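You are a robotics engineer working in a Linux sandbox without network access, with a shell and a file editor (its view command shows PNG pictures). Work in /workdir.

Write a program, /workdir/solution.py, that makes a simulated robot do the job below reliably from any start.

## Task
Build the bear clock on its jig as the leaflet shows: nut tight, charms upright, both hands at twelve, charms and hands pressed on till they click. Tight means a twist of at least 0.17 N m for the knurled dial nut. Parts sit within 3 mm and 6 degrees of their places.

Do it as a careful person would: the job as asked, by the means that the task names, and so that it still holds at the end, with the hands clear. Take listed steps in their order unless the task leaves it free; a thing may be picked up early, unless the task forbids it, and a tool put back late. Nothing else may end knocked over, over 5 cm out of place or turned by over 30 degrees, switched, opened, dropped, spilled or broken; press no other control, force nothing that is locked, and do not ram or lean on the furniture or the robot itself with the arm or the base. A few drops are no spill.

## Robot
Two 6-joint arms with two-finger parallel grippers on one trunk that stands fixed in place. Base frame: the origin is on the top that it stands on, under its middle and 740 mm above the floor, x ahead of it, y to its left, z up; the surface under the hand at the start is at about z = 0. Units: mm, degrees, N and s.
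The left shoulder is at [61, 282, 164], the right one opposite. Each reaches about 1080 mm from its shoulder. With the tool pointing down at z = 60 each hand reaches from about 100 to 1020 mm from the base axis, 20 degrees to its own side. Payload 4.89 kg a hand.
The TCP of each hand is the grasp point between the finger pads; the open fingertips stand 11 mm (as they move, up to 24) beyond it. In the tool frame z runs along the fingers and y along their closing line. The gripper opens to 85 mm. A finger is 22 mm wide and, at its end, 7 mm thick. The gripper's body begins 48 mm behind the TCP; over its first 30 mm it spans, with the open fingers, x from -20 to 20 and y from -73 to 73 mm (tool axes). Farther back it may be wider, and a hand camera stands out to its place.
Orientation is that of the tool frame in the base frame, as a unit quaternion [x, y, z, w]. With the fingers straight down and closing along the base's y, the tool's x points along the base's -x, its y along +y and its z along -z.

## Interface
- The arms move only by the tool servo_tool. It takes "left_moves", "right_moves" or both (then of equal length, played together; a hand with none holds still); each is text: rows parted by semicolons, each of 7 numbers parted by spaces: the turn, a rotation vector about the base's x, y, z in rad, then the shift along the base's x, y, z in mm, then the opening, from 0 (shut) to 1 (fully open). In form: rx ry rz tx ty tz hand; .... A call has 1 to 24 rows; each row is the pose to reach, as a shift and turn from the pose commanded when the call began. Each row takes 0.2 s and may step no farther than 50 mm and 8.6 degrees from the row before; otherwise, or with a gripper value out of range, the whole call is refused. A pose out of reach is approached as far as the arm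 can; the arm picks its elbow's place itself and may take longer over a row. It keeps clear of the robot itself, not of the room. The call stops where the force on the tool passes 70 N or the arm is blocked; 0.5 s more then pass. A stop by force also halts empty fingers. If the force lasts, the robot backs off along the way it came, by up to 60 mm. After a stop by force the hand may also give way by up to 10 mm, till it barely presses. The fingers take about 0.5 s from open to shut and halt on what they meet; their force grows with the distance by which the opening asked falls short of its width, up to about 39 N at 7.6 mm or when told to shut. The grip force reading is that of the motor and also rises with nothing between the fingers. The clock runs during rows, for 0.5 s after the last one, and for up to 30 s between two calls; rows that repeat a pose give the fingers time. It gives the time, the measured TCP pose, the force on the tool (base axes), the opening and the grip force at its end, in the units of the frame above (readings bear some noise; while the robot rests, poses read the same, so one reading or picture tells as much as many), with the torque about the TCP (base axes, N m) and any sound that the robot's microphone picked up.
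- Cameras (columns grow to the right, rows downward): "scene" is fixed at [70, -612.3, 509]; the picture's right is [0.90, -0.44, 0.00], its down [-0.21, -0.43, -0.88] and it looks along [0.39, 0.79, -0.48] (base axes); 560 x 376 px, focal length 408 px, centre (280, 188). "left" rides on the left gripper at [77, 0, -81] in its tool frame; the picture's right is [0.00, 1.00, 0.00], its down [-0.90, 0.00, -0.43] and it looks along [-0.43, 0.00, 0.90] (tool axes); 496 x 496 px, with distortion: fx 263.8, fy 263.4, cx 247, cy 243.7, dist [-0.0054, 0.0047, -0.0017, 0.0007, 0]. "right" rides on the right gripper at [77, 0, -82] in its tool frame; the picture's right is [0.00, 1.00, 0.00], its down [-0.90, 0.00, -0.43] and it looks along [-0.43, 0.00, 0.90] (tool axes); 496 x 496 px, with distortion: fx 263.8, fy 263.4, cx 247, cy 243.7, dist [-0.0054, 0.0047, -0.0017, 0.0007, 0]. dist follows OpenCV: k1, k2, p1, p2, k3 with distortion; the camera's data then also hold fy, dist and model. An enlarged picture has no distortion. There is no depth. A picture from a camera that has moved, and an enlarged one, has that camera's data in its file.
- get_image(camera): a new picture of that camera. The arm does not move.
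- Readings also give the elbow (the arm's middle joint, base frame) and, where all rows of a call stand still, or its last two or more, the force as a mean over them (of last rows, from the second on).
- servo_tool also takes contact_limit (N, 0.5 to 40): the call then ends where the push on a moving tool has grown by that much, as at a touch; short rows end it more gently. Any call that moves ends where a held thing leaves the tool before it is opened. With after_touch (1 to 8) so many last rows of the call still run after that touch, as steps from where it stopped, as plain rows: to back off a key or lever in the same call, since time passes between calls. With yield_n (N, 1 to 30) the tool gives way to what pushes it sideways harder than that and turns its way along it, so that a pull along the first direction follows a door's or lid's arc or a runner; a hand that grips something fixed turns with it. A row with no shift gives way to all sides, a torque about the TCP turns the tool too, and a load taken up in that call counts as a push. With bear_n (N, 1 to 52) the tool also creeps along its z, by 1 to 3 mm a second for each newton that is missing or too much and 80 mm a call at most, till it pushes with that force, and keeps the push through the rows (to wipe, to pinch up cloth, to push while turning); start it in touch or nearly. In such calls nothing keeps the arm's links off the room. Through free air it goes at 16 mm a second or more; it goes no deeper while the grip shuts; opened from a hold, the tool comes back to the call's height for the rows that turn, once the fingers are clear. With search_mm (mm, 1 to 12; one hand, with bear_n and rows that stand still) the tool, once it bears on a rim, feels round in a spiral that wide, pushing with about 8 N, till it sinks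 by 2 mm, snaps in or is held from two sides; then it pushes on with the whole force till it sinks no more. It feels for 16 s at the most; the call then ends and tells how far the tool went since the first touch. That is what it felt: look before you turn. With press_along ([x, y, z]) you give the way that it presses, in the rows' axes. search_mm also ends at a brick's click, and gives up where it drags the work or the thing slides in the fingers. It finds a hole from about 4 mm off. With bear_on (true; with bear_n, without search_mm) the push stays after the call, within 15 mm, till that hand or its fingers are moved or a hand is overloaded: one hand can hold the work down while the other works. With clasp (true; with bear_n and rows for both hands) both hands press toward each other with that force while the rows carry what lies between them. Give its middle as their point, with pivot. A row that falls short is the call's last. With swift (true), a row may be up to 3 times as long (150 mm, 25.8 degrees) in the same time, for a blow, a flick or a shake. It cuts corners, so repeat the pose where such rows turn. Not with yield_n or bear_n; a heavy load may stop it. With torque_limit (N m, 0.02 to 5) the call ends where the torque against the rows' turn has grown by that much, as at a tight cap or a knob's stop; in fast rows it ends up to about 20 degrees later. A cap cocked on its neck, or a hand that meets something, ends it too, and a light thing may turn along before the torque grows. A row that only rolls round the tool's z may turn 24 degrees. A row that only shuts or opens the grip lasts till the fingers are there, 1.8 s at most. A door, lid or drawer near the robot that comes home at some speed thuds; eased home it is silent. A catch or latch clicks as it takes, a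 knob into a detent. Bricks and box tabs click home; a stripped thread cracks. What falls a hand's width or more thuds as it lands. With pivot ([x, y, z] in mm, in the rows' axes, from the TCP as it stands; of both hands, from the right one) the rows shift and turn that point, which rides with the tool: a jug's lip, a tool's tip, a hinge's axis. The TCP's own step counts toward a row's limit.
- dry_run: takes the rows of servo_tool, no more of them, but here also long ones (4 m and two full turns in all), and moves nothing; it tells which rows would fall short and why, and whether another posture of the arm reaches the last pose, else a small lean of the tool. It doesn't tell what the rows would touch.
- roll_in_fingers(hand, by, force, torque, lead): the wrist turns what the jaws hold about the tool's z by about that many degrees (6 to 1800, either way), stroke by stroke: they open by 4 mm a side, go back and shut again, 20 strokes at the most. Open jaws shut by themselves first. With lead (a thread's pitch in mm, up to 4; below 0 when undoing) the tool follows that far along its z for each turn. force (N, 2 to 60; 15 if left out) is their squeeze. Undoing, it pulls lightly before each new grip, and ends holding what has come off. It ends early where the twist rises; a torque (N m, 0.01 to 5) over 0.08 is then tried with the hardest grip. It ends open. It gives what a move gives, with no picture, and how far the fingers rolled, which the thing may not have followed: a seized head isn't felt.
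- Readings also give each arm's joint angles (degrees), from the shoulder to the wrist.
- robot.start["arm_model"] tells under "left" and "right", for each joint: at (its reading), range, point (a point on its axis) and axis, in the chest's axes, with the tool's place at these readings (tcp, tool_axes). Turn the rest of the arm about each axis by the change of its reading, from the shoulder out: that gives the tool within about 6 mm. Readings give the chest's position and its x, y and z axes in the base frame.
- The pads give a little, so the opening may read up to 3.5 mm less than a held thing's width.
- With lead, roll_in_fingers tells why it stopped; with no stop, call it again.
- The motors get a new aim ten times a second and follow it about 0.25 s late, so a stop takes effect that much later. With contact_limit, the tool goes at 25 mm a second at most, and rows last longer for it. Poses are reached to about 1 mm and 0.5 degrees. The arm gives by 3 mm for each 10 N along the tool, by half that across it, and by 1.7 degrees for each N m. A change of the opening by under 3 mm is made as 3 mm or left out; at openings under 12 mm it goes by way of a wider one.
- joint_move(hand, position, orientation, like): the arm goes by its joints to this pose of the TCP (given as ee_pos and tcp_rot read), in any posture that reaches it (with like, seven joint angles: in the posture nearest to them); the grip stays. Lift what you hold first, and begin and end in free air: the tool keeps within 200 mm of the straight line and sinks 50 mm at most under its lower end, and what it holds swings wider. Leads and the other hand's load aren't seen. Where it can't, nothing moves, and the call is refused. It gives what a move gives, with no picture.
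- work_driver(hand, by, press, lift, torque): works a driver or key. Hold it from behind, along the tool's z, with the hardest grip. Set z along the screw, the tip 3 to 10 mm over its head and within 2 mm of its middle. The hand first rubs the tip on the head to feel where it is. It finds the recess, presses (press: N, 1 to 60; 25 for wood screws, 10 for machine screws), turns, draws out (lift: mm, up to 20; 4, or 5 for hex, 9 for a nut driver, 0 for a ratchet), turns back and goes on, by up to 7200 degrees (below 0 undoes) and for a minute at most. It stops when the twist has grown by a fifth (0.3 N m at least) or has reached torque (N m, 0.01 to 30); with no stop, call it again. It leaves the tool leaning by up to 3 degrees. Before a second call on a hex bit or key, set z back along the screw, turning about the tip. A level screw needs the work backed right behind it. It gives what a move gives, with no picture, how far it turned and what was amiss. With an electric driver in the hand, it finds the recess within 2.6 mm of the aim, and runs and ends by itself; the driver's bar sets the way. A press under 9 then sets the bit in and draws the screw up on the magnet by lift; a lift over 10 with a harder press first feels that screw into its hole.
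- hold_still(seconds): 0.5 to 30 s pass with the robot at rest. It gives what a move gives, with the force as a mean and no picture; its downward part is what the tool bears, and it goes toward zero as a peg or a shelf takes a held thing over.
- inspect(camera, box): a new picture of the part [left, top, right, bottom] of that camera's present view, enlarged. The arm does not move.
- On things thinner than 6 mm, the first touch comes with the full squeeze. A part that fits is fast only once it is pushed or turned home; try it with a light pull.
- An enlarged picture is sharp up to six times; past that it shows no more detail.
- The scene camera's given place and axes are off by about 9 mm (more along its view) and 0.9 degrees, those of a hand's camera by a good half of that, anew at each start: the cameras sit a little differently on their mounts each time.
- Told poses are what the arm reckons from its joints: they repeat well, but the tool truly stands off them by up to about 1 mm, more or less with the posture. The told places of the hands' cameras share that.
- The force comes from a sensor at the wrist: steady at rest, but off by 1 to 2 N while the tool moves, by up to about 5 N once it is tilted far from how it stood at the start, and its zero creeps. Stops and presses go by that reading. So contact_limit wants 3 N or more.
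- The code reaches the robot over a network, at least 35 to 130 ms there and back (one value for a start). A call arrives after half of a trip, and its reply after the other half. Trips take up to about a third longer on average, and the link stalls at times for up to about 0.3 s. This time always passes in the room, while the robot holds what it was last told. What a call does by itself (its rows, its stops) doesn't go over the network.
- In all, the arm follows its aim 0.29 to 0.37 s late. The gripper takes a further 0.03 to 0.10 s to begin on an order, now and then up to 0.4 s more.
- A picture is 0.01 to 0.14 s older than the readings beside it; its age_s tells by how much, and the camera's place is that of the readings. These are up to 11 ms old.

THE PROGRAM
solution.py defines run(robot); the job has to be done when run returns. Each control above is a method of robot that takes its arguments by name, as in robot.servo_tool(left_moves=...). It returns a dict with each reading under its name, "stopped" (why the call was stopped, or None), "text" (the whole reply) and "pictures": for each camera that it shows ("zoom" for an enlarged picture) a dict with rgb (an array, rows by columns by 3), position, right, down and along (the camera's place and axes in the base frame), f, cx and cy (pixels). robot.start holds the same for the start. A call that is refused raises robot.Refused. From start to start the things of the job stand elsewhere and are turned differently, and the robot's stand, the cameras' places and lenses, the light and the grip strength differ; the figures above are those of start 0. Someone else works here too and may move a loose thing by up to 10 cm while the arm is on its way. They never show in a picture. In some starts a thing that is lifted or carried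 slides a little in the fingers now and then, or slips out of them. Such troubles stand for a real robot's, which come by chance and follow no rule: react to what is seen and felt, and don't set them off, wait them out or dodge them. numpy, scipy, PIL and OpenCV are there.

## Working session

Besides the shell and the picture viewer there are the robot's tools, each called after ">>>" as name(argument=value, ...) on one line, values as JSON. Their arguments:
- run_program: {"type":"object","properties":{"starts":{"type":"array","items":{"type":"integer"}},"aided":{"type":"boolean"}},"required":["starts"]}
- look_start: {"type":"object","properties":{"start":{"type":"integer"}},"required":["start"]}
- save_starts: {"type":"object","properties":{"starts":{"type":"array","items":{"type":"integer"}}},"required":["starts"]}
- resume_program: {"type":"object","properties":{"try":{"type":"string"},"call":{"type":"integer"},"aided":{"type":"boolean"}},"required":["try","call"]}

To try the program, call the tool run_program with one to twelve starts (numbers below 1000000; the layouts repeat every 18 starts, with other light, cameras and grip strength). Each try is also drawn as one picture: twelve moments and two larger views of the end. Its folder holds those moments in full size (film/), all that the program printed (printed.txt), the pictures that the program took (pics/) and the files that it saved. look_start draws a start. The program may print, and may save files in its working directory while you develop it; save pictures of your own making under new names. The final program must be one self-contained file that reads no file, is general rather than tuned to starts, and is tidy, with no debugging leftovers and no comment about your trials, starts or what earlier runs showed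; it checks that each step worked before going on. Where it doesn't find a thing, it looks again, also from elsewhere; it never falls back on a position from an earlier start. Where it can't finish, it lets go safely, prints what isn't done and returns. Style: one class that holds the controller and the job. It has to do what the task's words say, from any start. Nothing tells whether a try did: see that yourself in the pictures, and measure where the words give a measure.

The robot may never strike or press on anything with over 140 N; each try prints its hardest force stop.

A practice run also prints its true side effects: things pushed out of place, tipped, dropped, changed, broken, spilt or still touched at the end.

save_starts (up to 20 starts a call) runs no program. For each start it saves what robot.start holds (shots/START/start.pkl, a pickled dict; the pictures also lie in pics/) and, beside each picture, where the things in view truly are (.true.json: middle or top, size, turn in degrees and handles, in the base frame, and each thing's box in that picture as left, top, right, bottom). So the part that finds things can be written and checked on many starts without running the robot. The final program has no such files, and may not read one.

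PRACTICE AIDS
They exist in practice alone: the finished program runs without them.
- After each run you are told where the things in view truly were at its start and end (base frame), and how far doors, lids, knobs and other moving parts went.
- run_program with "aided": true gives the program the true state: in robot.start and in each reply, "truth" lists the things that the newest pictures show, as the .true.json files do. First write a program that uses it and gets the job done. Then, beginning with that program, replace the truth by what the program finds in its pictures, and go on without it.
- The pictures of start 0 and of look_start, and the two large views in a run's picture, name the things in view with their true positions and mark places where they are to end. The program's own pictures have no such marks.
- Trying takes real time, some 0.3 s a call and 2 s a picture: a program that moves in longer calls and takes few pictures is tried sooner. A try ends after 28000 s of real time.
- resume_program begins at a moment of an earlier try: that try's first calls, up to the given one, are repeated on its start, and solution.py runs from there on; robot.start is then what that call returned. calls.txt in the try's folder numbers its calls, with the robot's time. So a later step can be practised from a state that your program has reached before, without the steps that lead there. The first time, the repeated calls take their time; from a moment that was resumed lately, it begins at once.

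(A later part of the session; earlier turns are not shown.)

```bash
cd /workdir && ls -la && wc -l src/*.py && cat src/a_head.py
```

```text
total 244
drwxr-xr-x  9 agent agent  4096 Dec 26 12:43 .
drwxr-xr-x 22 root  root   4096 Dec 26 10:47 ..
drwxr-xr-x  2 agent agent  4096 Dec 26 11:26 __pycache__
-rw-r--r--  1 agent agent   534 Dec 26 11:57 build.py
-rw-r--r--  1 agent agent  5024 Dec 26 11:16 core0.py
-rw-r--r--  1 agent agent  2032 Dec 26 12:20 dev.py
-rw-r--r--  1 agent agent   656 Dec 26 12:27 e_data.py
-rw-r--r--  1 agent agent   969 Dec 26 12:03 e_dry.py
-rw-r--r--  1 agent agent   790 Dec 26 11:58 e_survey.py
-rw-r--r--  1 agent agent   247 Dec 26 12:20 ed.py
-rw-r--r--  1 agent agent  1097 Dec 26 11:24 exp.py
-rw-r--r--  1 agent agent   379 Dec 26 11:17 last.py
-rw-r--r--  1 agent agent  1743 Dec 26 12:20 lib.py
-rw-r--r--  1 agent agent  1592 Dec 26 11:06 m_dial.py
-rw-r--r--  1 agent agent   868 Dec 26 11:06 m_dial2.py
-rw-r--r--  1 agent agent   978 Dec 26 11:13 m_jig.py
-rw-r--r--  1 agent agent  1265 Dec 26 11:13 m_jig2.py
-rw-r--r--  1 agent agent   949 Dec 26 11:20 m_nest.py
-rw-r--r--  1 agent agent  3480 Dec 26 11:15 m_parts.py
-rw-r--r--  1 agent agent   956 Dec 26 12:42 m_peg.py
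-rw-r--r--  1 agent agent  2246 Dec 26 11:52 m_rack.py
-rw-r--r--  1 agent agent   581 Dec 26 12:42 m_rack2.py
-rw-r--r--  1 agent agent  4522 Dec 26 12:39 m_shape.py
-rw-r--r--  1 agent agent  1395 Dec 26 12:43 m_shape2.py
drwxr-xr-x  2 agent agent  4096 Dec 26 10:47 pics
drwxr-xr-x 52 agent agent  4096 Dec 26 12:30 runs
-rw-r--r--  1 agent agent   825 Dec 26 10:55 sheet.py
drwxr-xr-x 20 agent agent  4096 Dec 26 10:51 shots
-rw-r--r--  1 agent agent 51417 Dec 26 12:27 solution.py
drwxr-xr-x  2 agent agent  4096 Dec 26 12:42 src
drwxr-xr-x  3 agent agent  4096 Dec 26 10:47 start0
-rw-r--r--  1 agent agent   675 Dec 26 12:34 t_close.py
-rw-r--r--  1 agent agent  1672 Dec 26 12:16 t_col.py
-rw-r--r--  1 agent agent   717 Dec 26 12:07 t_dry.py
-rw-r--r--  1 agent agent   478 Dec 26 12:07 t_dry2.py
-rw-r--r--  1 agent agent  1935 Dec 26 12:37 t_fit.py
-rw-r--r--  1 agent agent   533 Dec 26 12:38 t_hue.py
-rw-r--r--  1 agent agent   400 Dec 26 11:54 t_kin.py
-rw-r--r--  1 agent agent   575 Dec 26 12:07 t_mos.py
-rw-r--r--  1 agent agent   466 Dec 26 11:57 t_mot.py
-rw-r--r--  1 agent agent  1174 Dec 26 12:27 t_sight.py
-rw-r--r--  1 agent agent  1051 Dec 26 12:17 t_stat.py
-rw-r--r--  1 agent agent  1495 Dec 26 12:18 t_stat2.py
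drwxr-xr-x  2 agent agent  4096 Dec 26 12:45 tmp
-rw-r--r--  1 agent agent  5061 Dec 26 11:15 vis0.py
  191 src/a_head.py
  134 src/b_models.py
  310 src/c_vision.py
  261 src/d_motion.py
   88 src/e_survey.py
   68 src/f_parts.py
 1052 total
"""Builds the bear clock: movement, dial, nut, twelve charms, hour hand, minute hand.

Lengths are in mm and angles in degrees. A pose is a 4 x 4 matrix in the base frame. In the
frame of every part, y points to twelve o'clock and z out of the face of the clock.
"""
from itertools import product
from types import SimpleNamespace as Record

import cv2
import numpy as np
from scipy.optimize import least_squares
from scipy.spatial.transform import Rotation


# ---------------------------------------------------------------------------- geometry

def shift(x=0.0, y=0.0, z=0.0):
    pose = np.eye(4)
    pose[:3, 3] = x, y, z
    return pose


def twist(change):
    """The pose for a shift (first three numbers) and a rotation vector (last three)."""
    pose = shift(*change[:3])
    pose[:3, :3] = cv2.Rodrigues(np.radians(np.array(change[3:6], float)))[0]
    return pose


def turn(axis, angle):
    return twist([0, 0, 0, *(angle * (axis == name) for name in "xyz")])


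def planar(x, y, z, yaw):
    return shift(x, y, z) @ turn("z", yaw)


def inverse(pose):
    return np.linalg.inv(pose)


def apply(pose, points):
    return np.asarray(points) @ pose[:3, :3].T + pose[:3, 3]


def unit(vectors):
    return vectors / np.maximum(np.linalg.norm(vectors, axis=-1, keepdims=True), 1e-9)


def wrap(angle, period=360):
    return (angle + period / 2) % period - period / 2


def yaw_of(pose):
    return np.degrees(np.arctan2(pose[1, 0] - pose[0, 1], pose[0, 0] + pose[1, 1]))


def tilt_of(pose):
    return np.degrees(np.arccos(np.clip(pose[2, 2], -1, 1)))


def rotation_between(start, end):
    """The rotation vector (rad, base axes) that turns one pose into the other."""
    return Rotation.from_matrix(end[:3, :3] @ start[:3, :3].T).as_rotvec()


def apart(a, b):
    """Distance and angle between two poses."""
    return np.linalg.norm(a[:3, 3] - b[:3, 3]), np.degrees(np.linalg.norm(rotation_between(a, b)))


def between(start, end, share):
    pose = twist([0, 0, 0, *np.degrees(rotation_between(start, end)) * share]) @ start
    pose[:3, 3] = start[:3, 3] + (end[:3, 3] - start[:3, 3]) * share
    return pose


def solid(pose, half_x, half_y, low, high, rounding=0.0):
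    """An obstacle: a box whose upright edges may be rounded, as far as to a cylinder."""
    return Record(into=inverse(pose @ shift(z=(low + high) / 2)), rounding=rounding,
                  half=np.array([half_x - rounding, half_y - rounding, (high - low) / 2]))


def column(pose, radius, low, high):
    return solid(pose, radius, radius, low, high, radius)


def distance_to(body, points):
    """Signed distance of points from a solid."""
    x, y, z = np.moveaxis(np.abs(apply(body.into, points)) - body.half, -1, 0)
    side = np.hypot(np.maximum(x, 0), np.maximum(y, 0)) + np.minimum(np.maximum(x, y), 0) - body.rounding
    return np.hypot(np.maximum(side, 0), np.maximum(z, 0)) + np.minimum(np.maximum(side, z), 0)


# ---------------------------------------------------------------------------- the robot's build

SIDE = {"left": 1, "right": -1}
OTHER = {"left": "right", "right": "left"}
SHOULDER = {hand: np.array([60.0, 420.0 * side, 164.0]) for hand, side in SIDE.items()}
UPPER_ARM, FOREARM, SIDE_STEP, WRIST, TOOL = 425.0, 392.0, 134.0, 100.0, 242.0
JOINT_LOW = np.array([-165, -90, 10, -60, 25, -170])
JOINT_HIGH = np.array([165, 108, 158, 265, 155, 170])
PARKED = np.array([90.0, -22, 57, 35, 90, 0])
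DOWN = np.diag([-1.0, 1, -1, 1])
FULL_OPENING = 85.0
PICTURE = 496
ROWS = 22
SELF_MARGIN = 22.0


def fingertip(opening):
    """How far the fingertips stand beyond the TCP."""
    return np.interp(opening, [15, 30, 45, 60, 85], [24, 23.5, 21.7, 18.8, 11])


def joints_for(hand, poses):
    """The six joint angles for each tool pose, elbow up; NaN where there are none."""
    poses = np.reshape(poses, (-1, 4, 4))
    side, x, z = SIDE[hand], poses[:, :3, 0], poses[:, :3, 2]
    wrist = poses[:, :3, 3] - TOOL * z - SHOULDER[hand]
    with np.errstate(invalid="ignore", divide="ignore"):
        heading = np.arctan2(wrist[:, 1], wrist[:, 0]) + side * np.arcsin(SIDE_STEP / np.hypot(*wrist[:, :2].T))
        ahead = np.stack([np.cos(heading), np.sin(heading), 0 * heading], 1)
        across = np.cross([0, 0, 1], ahead)
        link = unit(np.cross(z, across))
        out, up = ((wrist - WRIST * link) * ahead).sum(1), (wrist - WRIST * link)[:, 2]
        elbow = np.arccos((out ** 2 + up ** 2 - UPPER_ARM ** 2 - FOREARM ** 2) / (2 * UPPER_ARM * FOREARM))
        lift = np.arctan2(out, up) - np.arctan2(FOREARM * np.sin(elbow), UPPER_ARM + FOREARM * np.cos(elbow))
        joints = np.degrees(np.stack([
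            -side * wrap(heading, 2 * np.pi), lift, elbow,
            lift + elbow + np.pi / 2 - np.arctan2((link * ahead).sum(1), link[:, 2]),
            np.pi / 2 + side * np.arcsin((z * across).sum(1)),
            side * np.arctan2((np.cross(link, x) * z).sum(1), -(link * x).sum(1))], 1))
    return joints


def arm_at(hand, joints):
    """The tool poses for rows of joint angles, and spheres that cover the arm's links."""
    q, side = np.radians(np.reshape(joints, (-1, 6))).T[:, :, None], SIDE[hand]
    ahead = np.hstack([np.cos(q[0]), -side * np.sin(q[0]), 0 * q[0]])
    across = np.cross([0, 0, 1], ahead)
    upper, fore, link = (np.sin(a) * ahead + np.cos(a) * np.array([0, 0, 1])
                         for a in (q[1], q[1] + q[2], q[1] + q[2] + np.pi / 2 - q[3]))
    z = np.sin(q[4]) * np.cross(across, link) - side * np.cos(q[4]) * across
    x = -np.cos(q[5]) * link + side * np.sin(q[5]) * np.cross(z, link)
    axes = np.stack([-side * across, upper, fore, link, z], 1)
    tools = np.tile(np.eye(4), (len(z), 1, 1))
    tools[:, :3, :3] = np.stack([x, np.cross(z, x), z], 2)
    tools[:, :3, 3] = SHOULDER[hand] + np.array([SIDE_STEP, UPPER_ARM, FOREARM, WRIST, TOOL]) @ axes
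    return tools, SHOULDER[hand] + LINKS[:, :5] @ axes


# Spheres on the links: steps sideways, along the upper arm, the forearm, the wrist link and the
# tool; then the radius, and the number of the link.
LINKS = np.array(
    [[side, 0, 0, 0, 0, 63, 0] for side in (0, 40, 80, 120, 155)]
    + [[138, along, 0, 0, 0, 54, 0] for along in range(60, 400, 45)]
    + [[side, UPPER_ARM, 0, 0, 0, 62, 1] for side in (10, 55, 100, 145)]
    + [[7, UPPER_ARM, along, 0, 0, 46, 1] for along in range(70, 380, 40)]
    + [[side, UPPER_ARM, FOREARM, 0, 0, 46, 2] for side in (-10, 30, 70, 110)]
    + [[SIDE_STEP, UPPER_ARM, FOREARM, along, 0, 46, 2] for along in (-10, 30, 70)]
    + [[SIDE_STEP, UPPER_ARM, FOREARM, WRIST, along, 45, 3] for along in (-15, 20, 55, 90, 120, 145)], float)


def gripper_spheres(opening):
    """Spheres (x, y, z, radius in the tool frame) that cover the gripper and its camera."""
    pad, tip = opening / 2, fingertip(opening)
    finger = [(x, pad + y, tip, 0) for x in (-11, -5.5, 0, 5.5, 11) for y in (0, 7.5)]
    finger += [(x, pad + 3.7, tip - z, 4.2) for x in (-7.3, 0, 7.3) for z in (5, 11, 17)]
    finger += [(x, pad + 7, tip - z, 7.5) for x in (-4.5, 4.5) for z in (25, 35)]
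    linkage = ((pad + 15, tip - 50), (pad / 2 + 37, tip / 2 - 58), (52 + pad / 5, -78), (pad / 2 + 10, -52), (24, -75))
    finger += [(x, y, z, 15) for x in (-7, 7) for y, z in linkage]
    camera = [(84, -9, -96, 27), (84, 9, -96, 27), (52, 0, -118, 24)]
    return np.vstack([finger, np.array(finger) * [1, -1, 1, 1], camera])


WRIST_ON = np.searchsorted(LINKS[:, 6], 2)
PEDESTALS = [column(shift(x, y), radius, 0, top) for x, y, _ in SHOULDER.values() for radius, top in ((77, 30), (66, 105))]
MAST = [column(np.eye(4), 48, 0, 85), solid(shift(-10), 94, 40, 75, 125, 20),
        column(shift(-8, 0, 105) @ turn("y", -13), 28, 0, 750), solid(shift(-180), 100, 90, 740, 1000)]
STANDING = np.array([(x, y, z, 76 - z / 8) for x, y, _ in SHOULDER.values() for z in (10, 50, 90)]
                    + [(0, 0, 20, 48), (0, 0, 60, 48)] + [(x, 0, 100, 40) for x in (-60, -20, 20, 55)]
                    + [(-8 - 0.23 * z, 0, 105 + z, 26) for z in range(30, 500, 30)])


def steps_between(hand, a, b, distance, angle):
    """Into how many steps a joint-space line is cut for none to pass the distance or the angle."""
    tools = arm_at(hand, np.linspace(a, b, 13))[0]
    shifts = np.linalg.norm(np.diff(tools[:, :3, 3], axis=0), axis=1)
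    turns = np.degrees(Rotation.from_matrix(tools[1:, :3, :3] @ tools[:-1, :3, :3].transpose(0, 2, 1)).magnitude())
    return int(max(12 * shifts.max() / distance, 12 * turns.max() / angle, np.abs(a - b).max() / angle / 1.5)) + 1
```

```bash
cd /workdir && cat src/b_models.py
```

```text
# ---------------------------------------------------------------------------- the kit

def ring(radius, count=24, centre=(0, 0), first=0.0):
    angles = np.radians(first + np.arange(count) * 360 / count)
    return np.c_[np.cos(angles), np.sin(angles)] * radius + centre


def rectangle(half_x, half_y, centre=(0, 0)):
    return np.array([[-half_x, -half_y], [half_x, -half_y], [half_x, half_y], [-half_x, half_y]], float) + centre


def mirrored(right_half):
    right_half = np.array(right_half, float)
    return np.vstack([right_half, right_half[-2:0:-1] * [-1, 1]])


def lifted(outline, height):
    return np.c_[outline, np.full(len(outline), height)]


def along(outline, height, count):
    """Evenly spaced points of a closed outline with its direction there: rows of six numbers."""
    closed = np.vstack([outline, outline[:1]])
    length = np.r_[0, np.cumsum(np.linalg.norm(np.diff(closed, axis=0), axis=1))]
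    places = (np.arange(count) + 0.5) * length[-1] / count
    here, before, after = (np.c_[np.interp(places + step, length, closed[:, 0]), np.interp(places + step, length, closed[:, 1])]
                           for step in (0, -0.2, 0.2))
    return np.c_[lifted(here, height), lifted(unit(after - before), 0)]


def circle(radius, height, count, centre=(0, 0)):
    return along(ring(radius, 96, centre), height, count)


def hour_mark(hour):
    """The place of a charm in the dial's frame."""
    return 86 * np.sin(np.radians(30 * hour)), 86 * np.cos(np.radians(30 * hour))


BOARD_TOP, RACK_TOP, NEST_FLOOR, POST_TOP, DIAL_TOP = 12.0, 15.0, 46.2, 61.2, 71.3
POSTS = ring(99.3, 8, first=22.5)
EAR_BEARINGS = (48.75, 131.25)
EARS = np.array([[76.4, 87.1], [-76.4, 87.1]])
RACK_HOLES = [(56 * (across - 1.5), 56 * (row - 1), 6 - row) for across in range(4) for row in range(3)]

JIG_EDGES = np.vstack([along(rectangle(112, 112), BOARD_TOP, 64), along(rectangle(36.4, 36.4), 52, 24)]
                      + [circle(3.8, 14.3, 8, corner) for corner in rectangle(98, 98)]
                      + [circle(6.5, POST_TOP, 8, post) for post in POSTS])
FULL_WALL_EDGES = np.array([[x, y, 52, 1, 0, 0] for x in range(-10, 11, 2) for y in (-28.8, -36.4)], float)
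RACK_EDGES = np.vstack([along(rectangle(112, 84), RACK_TOP, 56)] + [circle(r, RACK_TOP, 8, (x, y)) for x, y, r in RACK_HOLES])
BLOCK_EDGES = along(rectangle(50, 50), 60, 40)
DIAL_EDGES = np.vstack(
    [[row for row in circle(108, 0, 90) if np.linalg.norm(EARS - row[:2], axis=1).min() > 30]]
    + [[row for row in circle(27, 0, 28, ear) if np.hypot(*row[:2]) > 112] for ear in EARS]
    + [circle(5 - hour % 3, 0, 12, hour_mark(hour)) for hour in range(12)]
    + [circle(13.5, 0, 16, (side * 80.2, 91.5)) for side in (1, -1)] + [circle(5.9, 0, 10, (side * 34.4, 22)) for side in (1, -1)])

# How things look from above: outlines painted in turn, 1 for their colour and -1 for its absence.
JIG_PLAN = [(rectangle(126, 126), -1), (rectangle(112, 112), 1), (rectangle(48, 48), 0), (rectangle(34, 34), -1)]
RACK_PLAN = [(rectangle(126, 98), -1), (rectangle(112, 84), 1)]
BLOCK_PLAN = [(rectangle(76, 76), -1), (rectangle(50, 50), 1)]
DIAL_PLAN = ([(ring(122, 48), -1)] + [(ring(41, 24, ear), -1) for ear in EARS] + [(ring(108, 48), 1)]
             + [(ring(27, 24, ear), 1) for ear in EARS] + [(ring(15, 24, ear * 1.05), -1) for ear in EARS]
             + [(ring(20, 24, (0, -32)), -1)])
LEAFLET_PLAN = [(rectangle(250, 18), -1), (rectangle(210, 9, (0, 9)), 1)]


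# The small parts. layers: outlines with the heights between which they stand; length and area: the
# limits of what a picture shows of the part, from any side.
STAR = np.vstack([np.array([[0.87, 15.26], [0, 16.14], [-0.87, 15.26], [-4.63, 7.71], [-5.9, 6.78]]) @ turn("z", -72 * point)[:2, :2]
                  for point in range(5)])
HEART = mirrored([[0, -12.62], [2.22, -11.76], [3.95, -10.14], [8.94, -5.19], [10.54, -3.48], [12.05, -1.67], [13.29, 0.35], [14.14, 2.55],
                  [14.51, 4.87], [14.37, 7.24], [13.17, 9.23], [11.5, 10.83], [9.59, 12.06], [7.26, 12.11], [5.04, 11.47], [3.19, 10.19],
                  [1.83, 8.26], [0, 6.74]]) - [0, 0.45]
BEAR = mirrored([[0, -13.2], [4.28, -13.42], [6.47, -13.28], [8.64, -12.72], [10.67, -11.83], [12.51, -10.63], [14.07, -9.07], [15.09, -7.16],
                 [15.73, -5.1], [16.04, -2.97], [15.83, -0.9], [15.15, 1.14], [14.9, 3.3], [15.86, 5.2], [16.01, 7.3], [15.63, 9.35],
                 [14.47, 11.03], [12.78, 11.84], [11.01, 12.11], [9.3, 11.53], [7.83, 10.09], [6.55, 8.22], [4.21, 8.38], [0, 8.92]]) + [0, 1.75]
BEAR_FACE = np.vstack([along(ring(1, 48) * [4.84, 3.85] + [0, -4.22], 17.25, 28)] + [circle(1.67, 17.25, 12, (x, 9.32)) for x in (-11.54, 11.54)])
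HOUR_BLADE = mirrored([[0, 6], [2.9, 6], [5.45, 35.9], [0, 49.6]])
MINUTE_BLADE = mirrored([[0, 6], [2.85, 6], [3.88, 55], [0, 68.2]])


def part_model(layers, length, area, peg=0.0, period=360, printed=()):
    edges = []
    for outline, low, high in layers:
        count = int(np.linalg.norm(outline - np.roll(outline, 1, 0), axis=1).sum() / (1.6 if length[1] > 50 else 1.0))
        edges += [along(outline, low, count), along(outline, high, count)]
        edges += [[[x, y, z, 0, 0, 1] for x, y in outline] for z in np.arange(low + 0.7, high, 1.4)]
    corners = np.vstack([lifted(outline, z) for outline, *heights in layers for z in heights])
    return Record(layers=layers, length=length, area=area, period=period, corners=corners,
                  hull=np.vstack([corners, lifted(ring(peg, 8), 0)]),
                  edges=np.vstack(edges), printed=np.reshape(printed, (-1, 6)), middle=np.array([0, 0, np.mean(layers[0][1:])]))


KINDS = {
    "movement": part_model([(rectangle(28, 28), 0, 15), (rectangle(11, 11, (0, 39)), 0, 2), (rectangle(6.8, 6.8), 15, 22.5),
                            (ring(5, 16), 22.5, 35), (ring(3, 12), 35, 45), (ring(1.75, 8), 45, 53)], (55, 115), (1500, 6500),
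                           printed=along(rectangle(28, 28), 15, 48)),
    "nut": part_model([(ring(12.35, 36), 0.6, 9.2)], (19, 36), (180, 800), period=1,
                      printed=np.vstack([circle(5.29, 10, 40), circle(11.5, 10, 60)])),
    "bear": part_model([(BEAR, 7.85, 16.3)], (22, 48), (220, 1400), 4.8, printed=BEAR_FACE),
    "heart": part_model([(HEART, 7.85, 16.3)], (20, 44), (200, 1200), 3.8),
    "star": part_model([(STAR, 7.85, 16.3)], (20, 44), (200, 1200), 2.8, 72),
    "hour hand": part_model([(ring(7.97, 28), 0, 9), (HOUR_BLADE, 0.2, 2.7)], (38, 70), (250, 850),
                            printed=np.vstack([circle(3.05, 9, 20), circle(7.97, 9, 28)])),
    "minute hand": part_model([(ring(7.96, 28), 0, 10.8), (MINUTE_BLADE, 0.2, 2.7)], (45, 92), (250, 950), printed=circle(7.95, 10.8, 28))}


def jig_solids(pose):
    walls = [solid(pose, 40, 40, 0, NEST_FLOOR - 0.5)] + [solid(pose @ shift(x, y), 11.5, 11.5, 0, 52) for x, y in rectangle(25, 25)]
    return [solid(pose, 112, 112, 0, BOARD_TOP)] + walls + [column(pose @ shift(x, y), 7.5, 0, POST_TOP) for x, y in POSTS]


def dial_solids(pose):
    return [column(pose, 108, -9, 0)] + [column(pose @ shift(x, y), 27, -9, 0) for x, y in EARS]


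def leaflet_solids(pose):
    """The leaning sheet and its stand, from the middle of the sheet's foot."""
    return [solid(pose @ turn("x", -27) @ shift(y=40), 215, 45, -20, 302), solid(pose @ shift(y=160), 215, 40, 0, 265)]


def walls(ahead, right, left):
    """Solids that fence the arms in."""
    return [solid(shift(ahead + 500), 500, 3000, 0, 2000), solid(shift(y=min(right, -800) - 500), 3000, 500, 0, 2000),
            solid(shift(y=max(left, 800) + 500), 3000, 500, 0, 2000)]


def unexplored(right, left):
    """Room left for what may stand on a stretch of the bench: low things in front, leaflets behind."""
    return [solid(shift(1000 + start, (right + left) / 2), 1000, (left - right) / 2, 0, top)
            for start, top in ((-200, 85), (300, 160), (560, 275))]
```

```bash
cd /workdir && cat src/c_vision.py
```

```text
# ---------------------------------------------------------------------------- pictures

def camera_pose(shown):
    left, _, right = np.linalg.svd(np.array([shown["right"], shown["down"], shown["along"]], float).T)
    pose = shift(*shown["position"])
    pose[:3, :3] = left @ right
    return pose


def project(picture, points, camera=None):
    camera = picture.camera if camera is None else camera
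    seen = (np.asarray(points) - camera[:3, 3]) @ camera[:3, :3]
    return seen[..., :2] / np.maximum(seen[..., 2:], 1e-3) * picture.focal + picture.centre


def rays(picture, pixels):
    pixels = (np.asarray(pixels, float) - picture.centre) / picture.focal
    return unit(np.concatenate([pixels, np.ones_like(pixels[..., :1])], -1) @ picture.camera[:3, :3].T)


def on_plane(picture, pixels, height):
    lines, eye = rays(picture, pixels), picture.camera[:3, 3]
    return eye + lines * (height - eye[2]) / np.minimum(lines[..., 2:], -1e-3)


def log_colours(rgb, blur=0.8):
    """Per pixel: log of red over green, log of green over blue, and log of the brightness."""
    smooth = cv2.GaussianBlur(np.asarray(rgb, np.float32), (0, 0), blur) + 4
    red, green, blue = np.moveaxis(np.log(smooth), 2, 0)
    return np.dstack([red - green, green - blue, np.log(smooth.mean(2))])


def table_tint(images):
    """The commonest wooden hue in the images: the table, against which colours are judged."""
    hues = np.vstack([log_colours(rgb)[::8, ::8, :2].reshape(-1, 2) for rgb in images])
    tint = np.array([0.25, 0.27])
    for radius in (0.2, 0.12, 0.08, 0.05, 0.05):
        near = np.linalg.norm(hues - tint, axis=1) < radius
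        tint = hues[near].mean(0) if near.any() else tint
    return tint


def colours(rgb, tint):
    """Redness, yellowness and brightness, all zero on the bare table."""
    logs = log_colours(rgb) - np.r_[tint, 0].astype(np.float32)
    table = np.hypot(logs[..., 0], logs[..., 1]) < 0.08
    logs[..., 2] -= np.median(logs[..., 2][table]) if table.mean() > 0.03 else 4.8
    return logs


def ramp(values, zero, one):
    return np.clip((values - zero) / (one - zero), 0, 1)


def sample(image, pixels, outside=0):
    pixels = np.asarray(pixels, np.float32)
    return cv2.remap(image, pixels.reshape(len(pixels), -1, 2), None, cv2.INTER_LINEAR,
                     borderValue=(outside,) * 4).reshape(pixels.shape[:-1] + image.shape[2:])


def paint(mask, pixels, value=1):
    cv2.fillPoly(mask, [np.round(np.clip(pixels, -4000, 4000) * 8).astype(np.int32)], value, shift=3)


def robot_mask(picture):
    """1 where the picture may show the robot itself."""
    mask = np.zeros((PICTURE, PICTURE), np.uint8)
    pad, tip = picture.opening / 2, fingertip(picture.opening)
    for side in (1, -1):
        corners = [(x, side * y, z) for x in (-11.5, 11.5) for y in (pad - 0.3, pad + 8) for z in (tip + 0.5, tip - 40)]
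        paint(mask, cv2.convexHull(project(picture, apply(picture.tool, corners)).astype(np.float32))[:, 0])
    hand = gripper_spheres(picture.opening)[:-3]
    spheres = [np.c_[apply(picture.tool, hand[:, :3]), hand[:, 3]][hand[:, 3] > 5], STANDING]
    spheres += [np.c_[arm_at(name, joints)[1][0], LINKS[:, 5] + 3][:WRIST_ON] for name, joints in picture.joints.items()]
    for *centre, radius in np.vstack(spheres):
        line = np.array(centre) - picture.camera[:3, 3]
        if line @ picture.camera[:3, 2] > 1.2 * radius:
            across = unit(np.cross(line, picture.camera[:3, 0]))
            paint(mask, project(picture, centre + ring(1.04 * radius, 16) @ [across, unit(np.cross(line, across))]))
    return mask


# ---------------------------------------------------------------------------- finding large things

CELL = 4.0


def pale_wood(picture):
    return ramp(picture.colours[..., 1] - picture.colours[..., 0], 0.05, 0.12)


def dark_wood(picture):
    red, yellow, bright = np.moveaxis(picture.colours, 2, 0)
    return ramp(red + yellow, 0.1, 0.25) * ramp(yellow - red, 0.13, 0.08) * ramp(bright, -0.5, -0.2)


def paper(picture):
    red, yellow, bright = np.moveaxis(picture.colours, 2, 0)
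    return ramp(red, -0.07, -0.13) * ramp(red, -0.45, -0.35) * ramp(bright, 0.0, 0.2)


def match_plan(pictures, colour, plan, height, yaws, avoid=()):
    """Where a plan fits best on the pictures as seen from above: (agreement up to 1, pose)."""
    xs, ys = np.arange(-60, 860, CELL), np.arange(-1100, 1400, CELL)
    cells = np.stack([*np.meshgrid(xs, ys), np.full((len(ys), len(xs)), height)], 2)
    total, weight = np.zeros((2, len(ys), len(xs)), np.float32)
    for picture in pictures:
        pixels, free = project(picture, cells), 1 - picture.robot.astype(np.float32)
        total += sample(cv2.blur((2 * colour(picture) - 1).astype(np.float32) * free, (3, 3)), pixels)
        weight += sample(free, pixels)
    mosaic = total / np.maximum(weight, 1)
    allowed = np.ones(mosaic.shape, np.float32)
    for pose, radius in avoid:
        allowed[np.linalg.norm(cells[..., :2] - pose[:2, 3], axis=2) < radius] = 0
    half = int(np.linalg.norm(np.vstack([outline for outline, _ in plan]), axis=1).max() / CELL) + 1
    best = 0.0, np.eye(4)
    for yaw in yaws:
        template = np.zeros((2 * half + 1, 2 * half + 1), np.float32)
        for outline, value in plan:
            paint(template, outline @ turn("z", yaw)[:2, :2].T / CELL + half, value)
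        template /= 2 * np.where(template > 0, (template > 0).sum(), (template < 0).sum())
        _, score, _, (across, down) = cv2.minMaxLoc(cv2.filter2D(mosaic, -1, template, borderType=cv2.BORDER_CONSTANT) * allowed)
        if score > best[0]:
            best = score, planar(xs[across], ys[down], 0, yaw)
    return best


# ---------------------------------------------------------------------------- fitting poses

FLAT, FREE = [0, 1, 5], [0, 1, 2, 3, 4, 5]


def find_edges(picture, field, edges, pose, camera, reach):
    """Looks across each projected edge point for the nearest strong step in the field.

    In a field of one channel only a step from inside to outside counts. Returns the points in
    view, the pixel found for each, the edge's normal there, and whether there was a step.
    """
    pixels = project(picture, apply(pose, edges[:, :3]), camera)
    tangents = unit(project(picture, apply(pose, edges[:, :3] + 0.1 * edges[:, 3:]), camera) - pixels)
    normals = tangents[:, ::-1] * [-1, 1]
    steps = np.arange(-int(reach) - 3, int(reach) + 4.0)
    lines = pixels[:, None] + steps[:, None] * normals[:, None]
    profile = sum(sample(field, lines + offset * tangents[:, None]) for offset in (-1.5, 0, 1.5)) / 3
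    slope = profile[:, :-2] - profile[:, 2:]
    slope = np.linalg.norm(slope, axis=2) / 50 if field.ndim == 3 else slope
    steps = steps[1:-1]
    peak = np.argmax((slope * np.exp(-0.5 * (steps / reach) ** 2))[:, 1:-1], 1) + 1
    before, at, after = (slope[np.arange(len(peak)), peak + k] for k in (-1, 0, 1))
    found = (at >= np.maximum(before, after)) & (at > 0.12)
    offsets = steps[peak] + found * 0.5 * (before - after) / np.minimum(before - 2 * at + after, -1e-6)
    free = sample(picture.robot, lines[:, [len(steps) // 2 - 2, len(steps) // 2 + 4]], 1).max(1) == 0
    return edges[free, :3], (pixels + normals * offsets[:, None])[free], normals[free], found[free]


def fit_pose(pictures, pose, evidence, reaches, free=FREE, calibrate=False, slack=None):
    """Moves a model till its edges lie on those in the pictures.

    evidence(picture, pose) gives the field to search and the model's edges; reaches are the search
    widths (mm), round by round; free names the freedoms, in the model's frame, and slack how far
    they are expected to be off. With calibrate, the camera's error is fitted too. Of several
    pictures each may shift a little, as the arm does not quite stand where it reckons.
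    Returns the pose, the share of the edge points that agree, and the camera's error.
    """
    change = np.zeros(12 + 2 * len(pictures))
    free = list(free) + list(range(6, 12)) * calibrate + list(range(12, len(change))) * (len(pictures) > 1)
    stiffness = 1 / np.r_[np.full(6, 1e3) if slack is None else slack, [10] * 3, [1] * 3, np.full(2 * len(pictures), 0.4)][free]
    agreement = 0.0
    for reach in reaches:
        now, error = pose @ twist(change[:6]), twist(change[6:12])
        seen = []
        for picture, wobble in zip(pictures, change[12:].reshape(-1, 2)):
            scale = picture.focal / np.linalg.norm(now[:3, 3] - picture.camera[:3, 3])
            field, edges = evidence(picture, now)
            if len(edges):
                camera = picture.camera @ error @ shift(*wobble)
                seen.append((picture, wobble, max(1.0, 0.3 * scale), *find_edges(picture, field, edges, now, camera, max(2.0, reach * scale))))
        if sum(found.sum() for *_, found in seen) < 12:
            return pose, 0.0, np.eye(4)

        def misses(values):
            change[free] = values
            model, camera_error = pose @ twist(change[:6]), twist(change[6:12])
            return np.concatenate(
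                [((project(picture, apply(model, points), picture.camera @ camera_error @ shift(*wobble)) - pixels) * normals).sum(1)[found]
                 / grain for picture, wobble, grain, points, pixels, normals, found in seen] + [values * stiffness])

        fitted = least_squares(misses, change[free], loss="cauchy", f_scale=max(0.5, reach / 2), max_nfev=8)
        agreement = (np.abs(misses(fitted.x)[:-len(free)]) < 1.2).sum() / sum(len(found) for *_, found in seen)
    return pose @ twist(change[:6]), agreement, twist(change[6:12])


def printed(edges):
    """Evidence for a model whose edges show as any change of colour."""
    return lambda picture, pose: (picture.smooth, edges)


def search(pictures, colour, plan, edges, height, yaws, avoid=(), free=FLAT, calibrate=False):
    """Tries the likeliest places of a large thing against its edges: (merit up to 2, pose)."""
    avoid, best = list(avoid), (0.0, np.eye(4))
    for _ in range(3):
        score, pose = match_plan(pictures, colour, plan, height, yaws, avoid)
        avoid.append((pose, 120))
        pose = shift(z=height * (free == FREE)) @ pose
        pose, agreement, _ = fit_pose(pictures, pose, printed(edges), [14, 9, 6, 4, 3, 2], free, calibrate)
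        if agreement > 0.35 and score + agreement > best[0]:
            best = score + agreement, pose
        if best[0] > 1.25:
            break
    return best


# ---------------------------------------------------------------------------- finding small parts

def membership(picture, kind):
    """How far each pixel has the colour of a kind of part, or, for "other", of anything but wood."""
    red, yellow, bright = np.moveaxis(picture.colours, 2, 0)
    brown = ramp(red - 0.5 * yellow, 0.06, 0.15) * ramp(bright, -1.7, -1.2)
    red, yellow = np.exp(red + 0.2) - 1, 1 - np.exp(-yellow - 0.25)
    brass = ramp(yellow - 0.9 * red, 0.22, 0.32)
    grey = ramp(np.hypot(red, yellow), 0.19, 0.09)
    return {"bear": lambda: brown * ramp(yellow - 0.15 * red, 0.0, 0.04),
            "heart": lambda: ramp(red, 0.08, 0.2) * ramp(-yellow - 0.1 * red, -0.04, 0.04),
            "star": lambda: ramp(-red, 0.0, 0.1) * ramp(-yellow, 0.0, 0.12),
            "nut": lambda: brass,
            "minute hand": lambda: ramp(red, 0.3, 0.55) * ramp(np.abs(yellow / np.maximum(red, 0.1)), 0.2, 0.1),
            "hour hand": lambda: grey * ramp(bright, 0.35, 0.15),
            "movement": lambda: np.maximum(grey, brass),
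            "other": lambda: np.max([brown, brass, grey, ramp(-red, 0.0, 0.1)], 0)}[kind]().astype(np.float32)


def blobs(picture, kind, depth):
    """Outlines (pixels) of the patches of a kind's colour, for things about depth mm from the camera."""
    grain = picture.focal / depth
    soft = cv2.GaussianBlur(membership(picture, kind) * (1 - picture.robot), (0, 0), 0.6 * grain)
    brush = cv2.getStructuringElement(cv2.MORPH_ELLIPSE, (2 * int(1.2 * grain + 0.5) + 1,) * 2)
    mask = cv2.morphologyEx((soft > 0.5).astype(np.uint8), cv2.MORPH_CLOSE, brush)
    outlines = []
    for outline in cv2.findContours(mask, cv2.RETR_EXTERNAL, cv2.CHAIN_APPROX_NONE)[0]:
        left, top, width, height = cv2.boundingRect(outline)
        if 2.2 * mask[top:top + height, left:left + width].sum() > cv2.contourArea(outline) > 60 * grain ** 2:
            outlines.append(outline[:, 0].astype(np.float32))
    return outlines


def silhouette(picture, kind, pose):
    mask = np.zeros((PICTURE, PICTURE), np.uint8)
    for outline, *heights in KINDS[kind].layers:
        bottom, top = (project(picture, apply(pose, lifted(outline, z))) for z in heights)
        for face in [bottom, top, *np.stack([bottom, top, np.roll(top, 1, 0), np.roll(bottom, 1, 0)], 1)]:
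            paint(mask, face, 255)
    return mask


def contour_edges(picture, kind, pose):
    """The edge points of a part that form its contour in the picture, each with the outside on its left."""
    model, mask = KINDS[kind], silhouette(picture, kind, pose)
    pixels = project(picture, apply(pose, model.edges[:, :3]))
    normals = unit(project(picture, apply(pose, model.edges[:, :3] + 0.1 * model.edges[:, 3:])) - pixels)[:, ::-1] * [-1, 1]
    behind, ahead = sample(mask, pixels[:, None] + np.array([[-1.6], [1.6]]) * normals[:, None]).T / 255
    return np.c_[model.edges[:, :3], model.edges[:, 3:] * np.sign(behind - ahead)[:, None]][np.abs(behind - ahead) > 0.6]


def fit_part(pictures, kind, pose, reaches=(4, 2.5, 1.5), slack=None):
    """Fits a part to its colour, then to the sharp edges there. Returns the pose and a merit up to 1."""
    model, centring = KINDS[kind], shift(*KINDS[kind].middle)
    fields = {id(picture): cv2.GaussianBlur(membership(picture, kind), (0, 0), 1.2) for picture in pictures}

    def coloured(picture, centred):
        return fields[id(picture)], contour_edges(picture, kind, centred @ inverse(centring)) - np.r_[model.middle, 0, 0, 0]

    def sharp(picture, centred):
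        facing = (picture.camera[:3, 3] - centred[:3, 3]) @ centred[:3, 2] > 0
        return picture.smooth, np.vstack([coloured(picture, centred)[1], model.printed[:None if facing else 0] - np.r_[model.middle, 0, 0, 0]])

    free = FREE[:5] if model.period == 1 else FREE
    slack = [50, 50, 50, 40, 40, 40] if slack is None else slack
    centred = fit_pose(pictures, pose @ centring, coloured, reaches, free, slack=slack)[0] if reaches else pose @ centring
    centred, agreement, _ = fit_pose(pictures, centred, sharp, (1.5, 0.9, 0.6, 0.4), free, slack=slack)
    pose = centred @ inverse(centring)
    shown = np.concatenate([fields[id(picture)][(silhouette(picture, kind, pose) > 0) & (picture.robot == 0)] for picture in pictures])
    return pose, agreement * ramp(shown.mean() if len(shown) else 0.0, 0.1, 0.45)


def attitudes(period):
    """Rotations that cover all ways in which a part can lie."""
    leans = [(0, 1), (15, 6), (31, 12), (46, 16), (68, 16), (90, 20), (115, 14), (140, 10), (165, 4), (180, 1)]
    return Rotation.from_euler("ZXZ", [(bearing, lean, yaw - bearing) for lean, count in leans[:6 if period == 1 else None]
                                       for bearing in np.arange(count) * 360 / count for yaw in range(0, period, 12)], degrees=True).as_matrix()


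def guess_poses(views, kind, near):
    """Poses of a part with how badly its hull then misses the patches (mm); views are (picture, outline)."""
    directions, reaches = [], []
    for picture, outline in views:
        eye = picture.camera[:3, 3]
        sight = unit(near - eye)
        across = unit(np.cross(sight, picture.camera[:3, 0]))
        lines = rays(picture, outline)
        directions.append(ring(1, 24) @ [across, np.cross(sight, across)])
        reaches.append(((eye + lines * ((near - eye) @ sight) / (lines @ sight)[:, None] - near) @ directions[-1].T).max(0))
    directions, model = np.vstack(directions), KINDS[kind]
    turns = attitudes(model.period)
    missing = np.concatenate(reaches) - (model.corners - model.middle).dot(np.einsum("nij,ki->njk", turns, directions)).max(0)
    offsets = missing @ np.linalg.pinv(directions, 0.05).T
    poses = np.tile(np.eye(4), (len(turns), 1, 1))
    poses[:, :3, :3], poses[:, :3, 3] = turns, near + offsets - turns @ model.middle
    return poses, np.abs(missing - offsets @ directions.T).mean(1)
```

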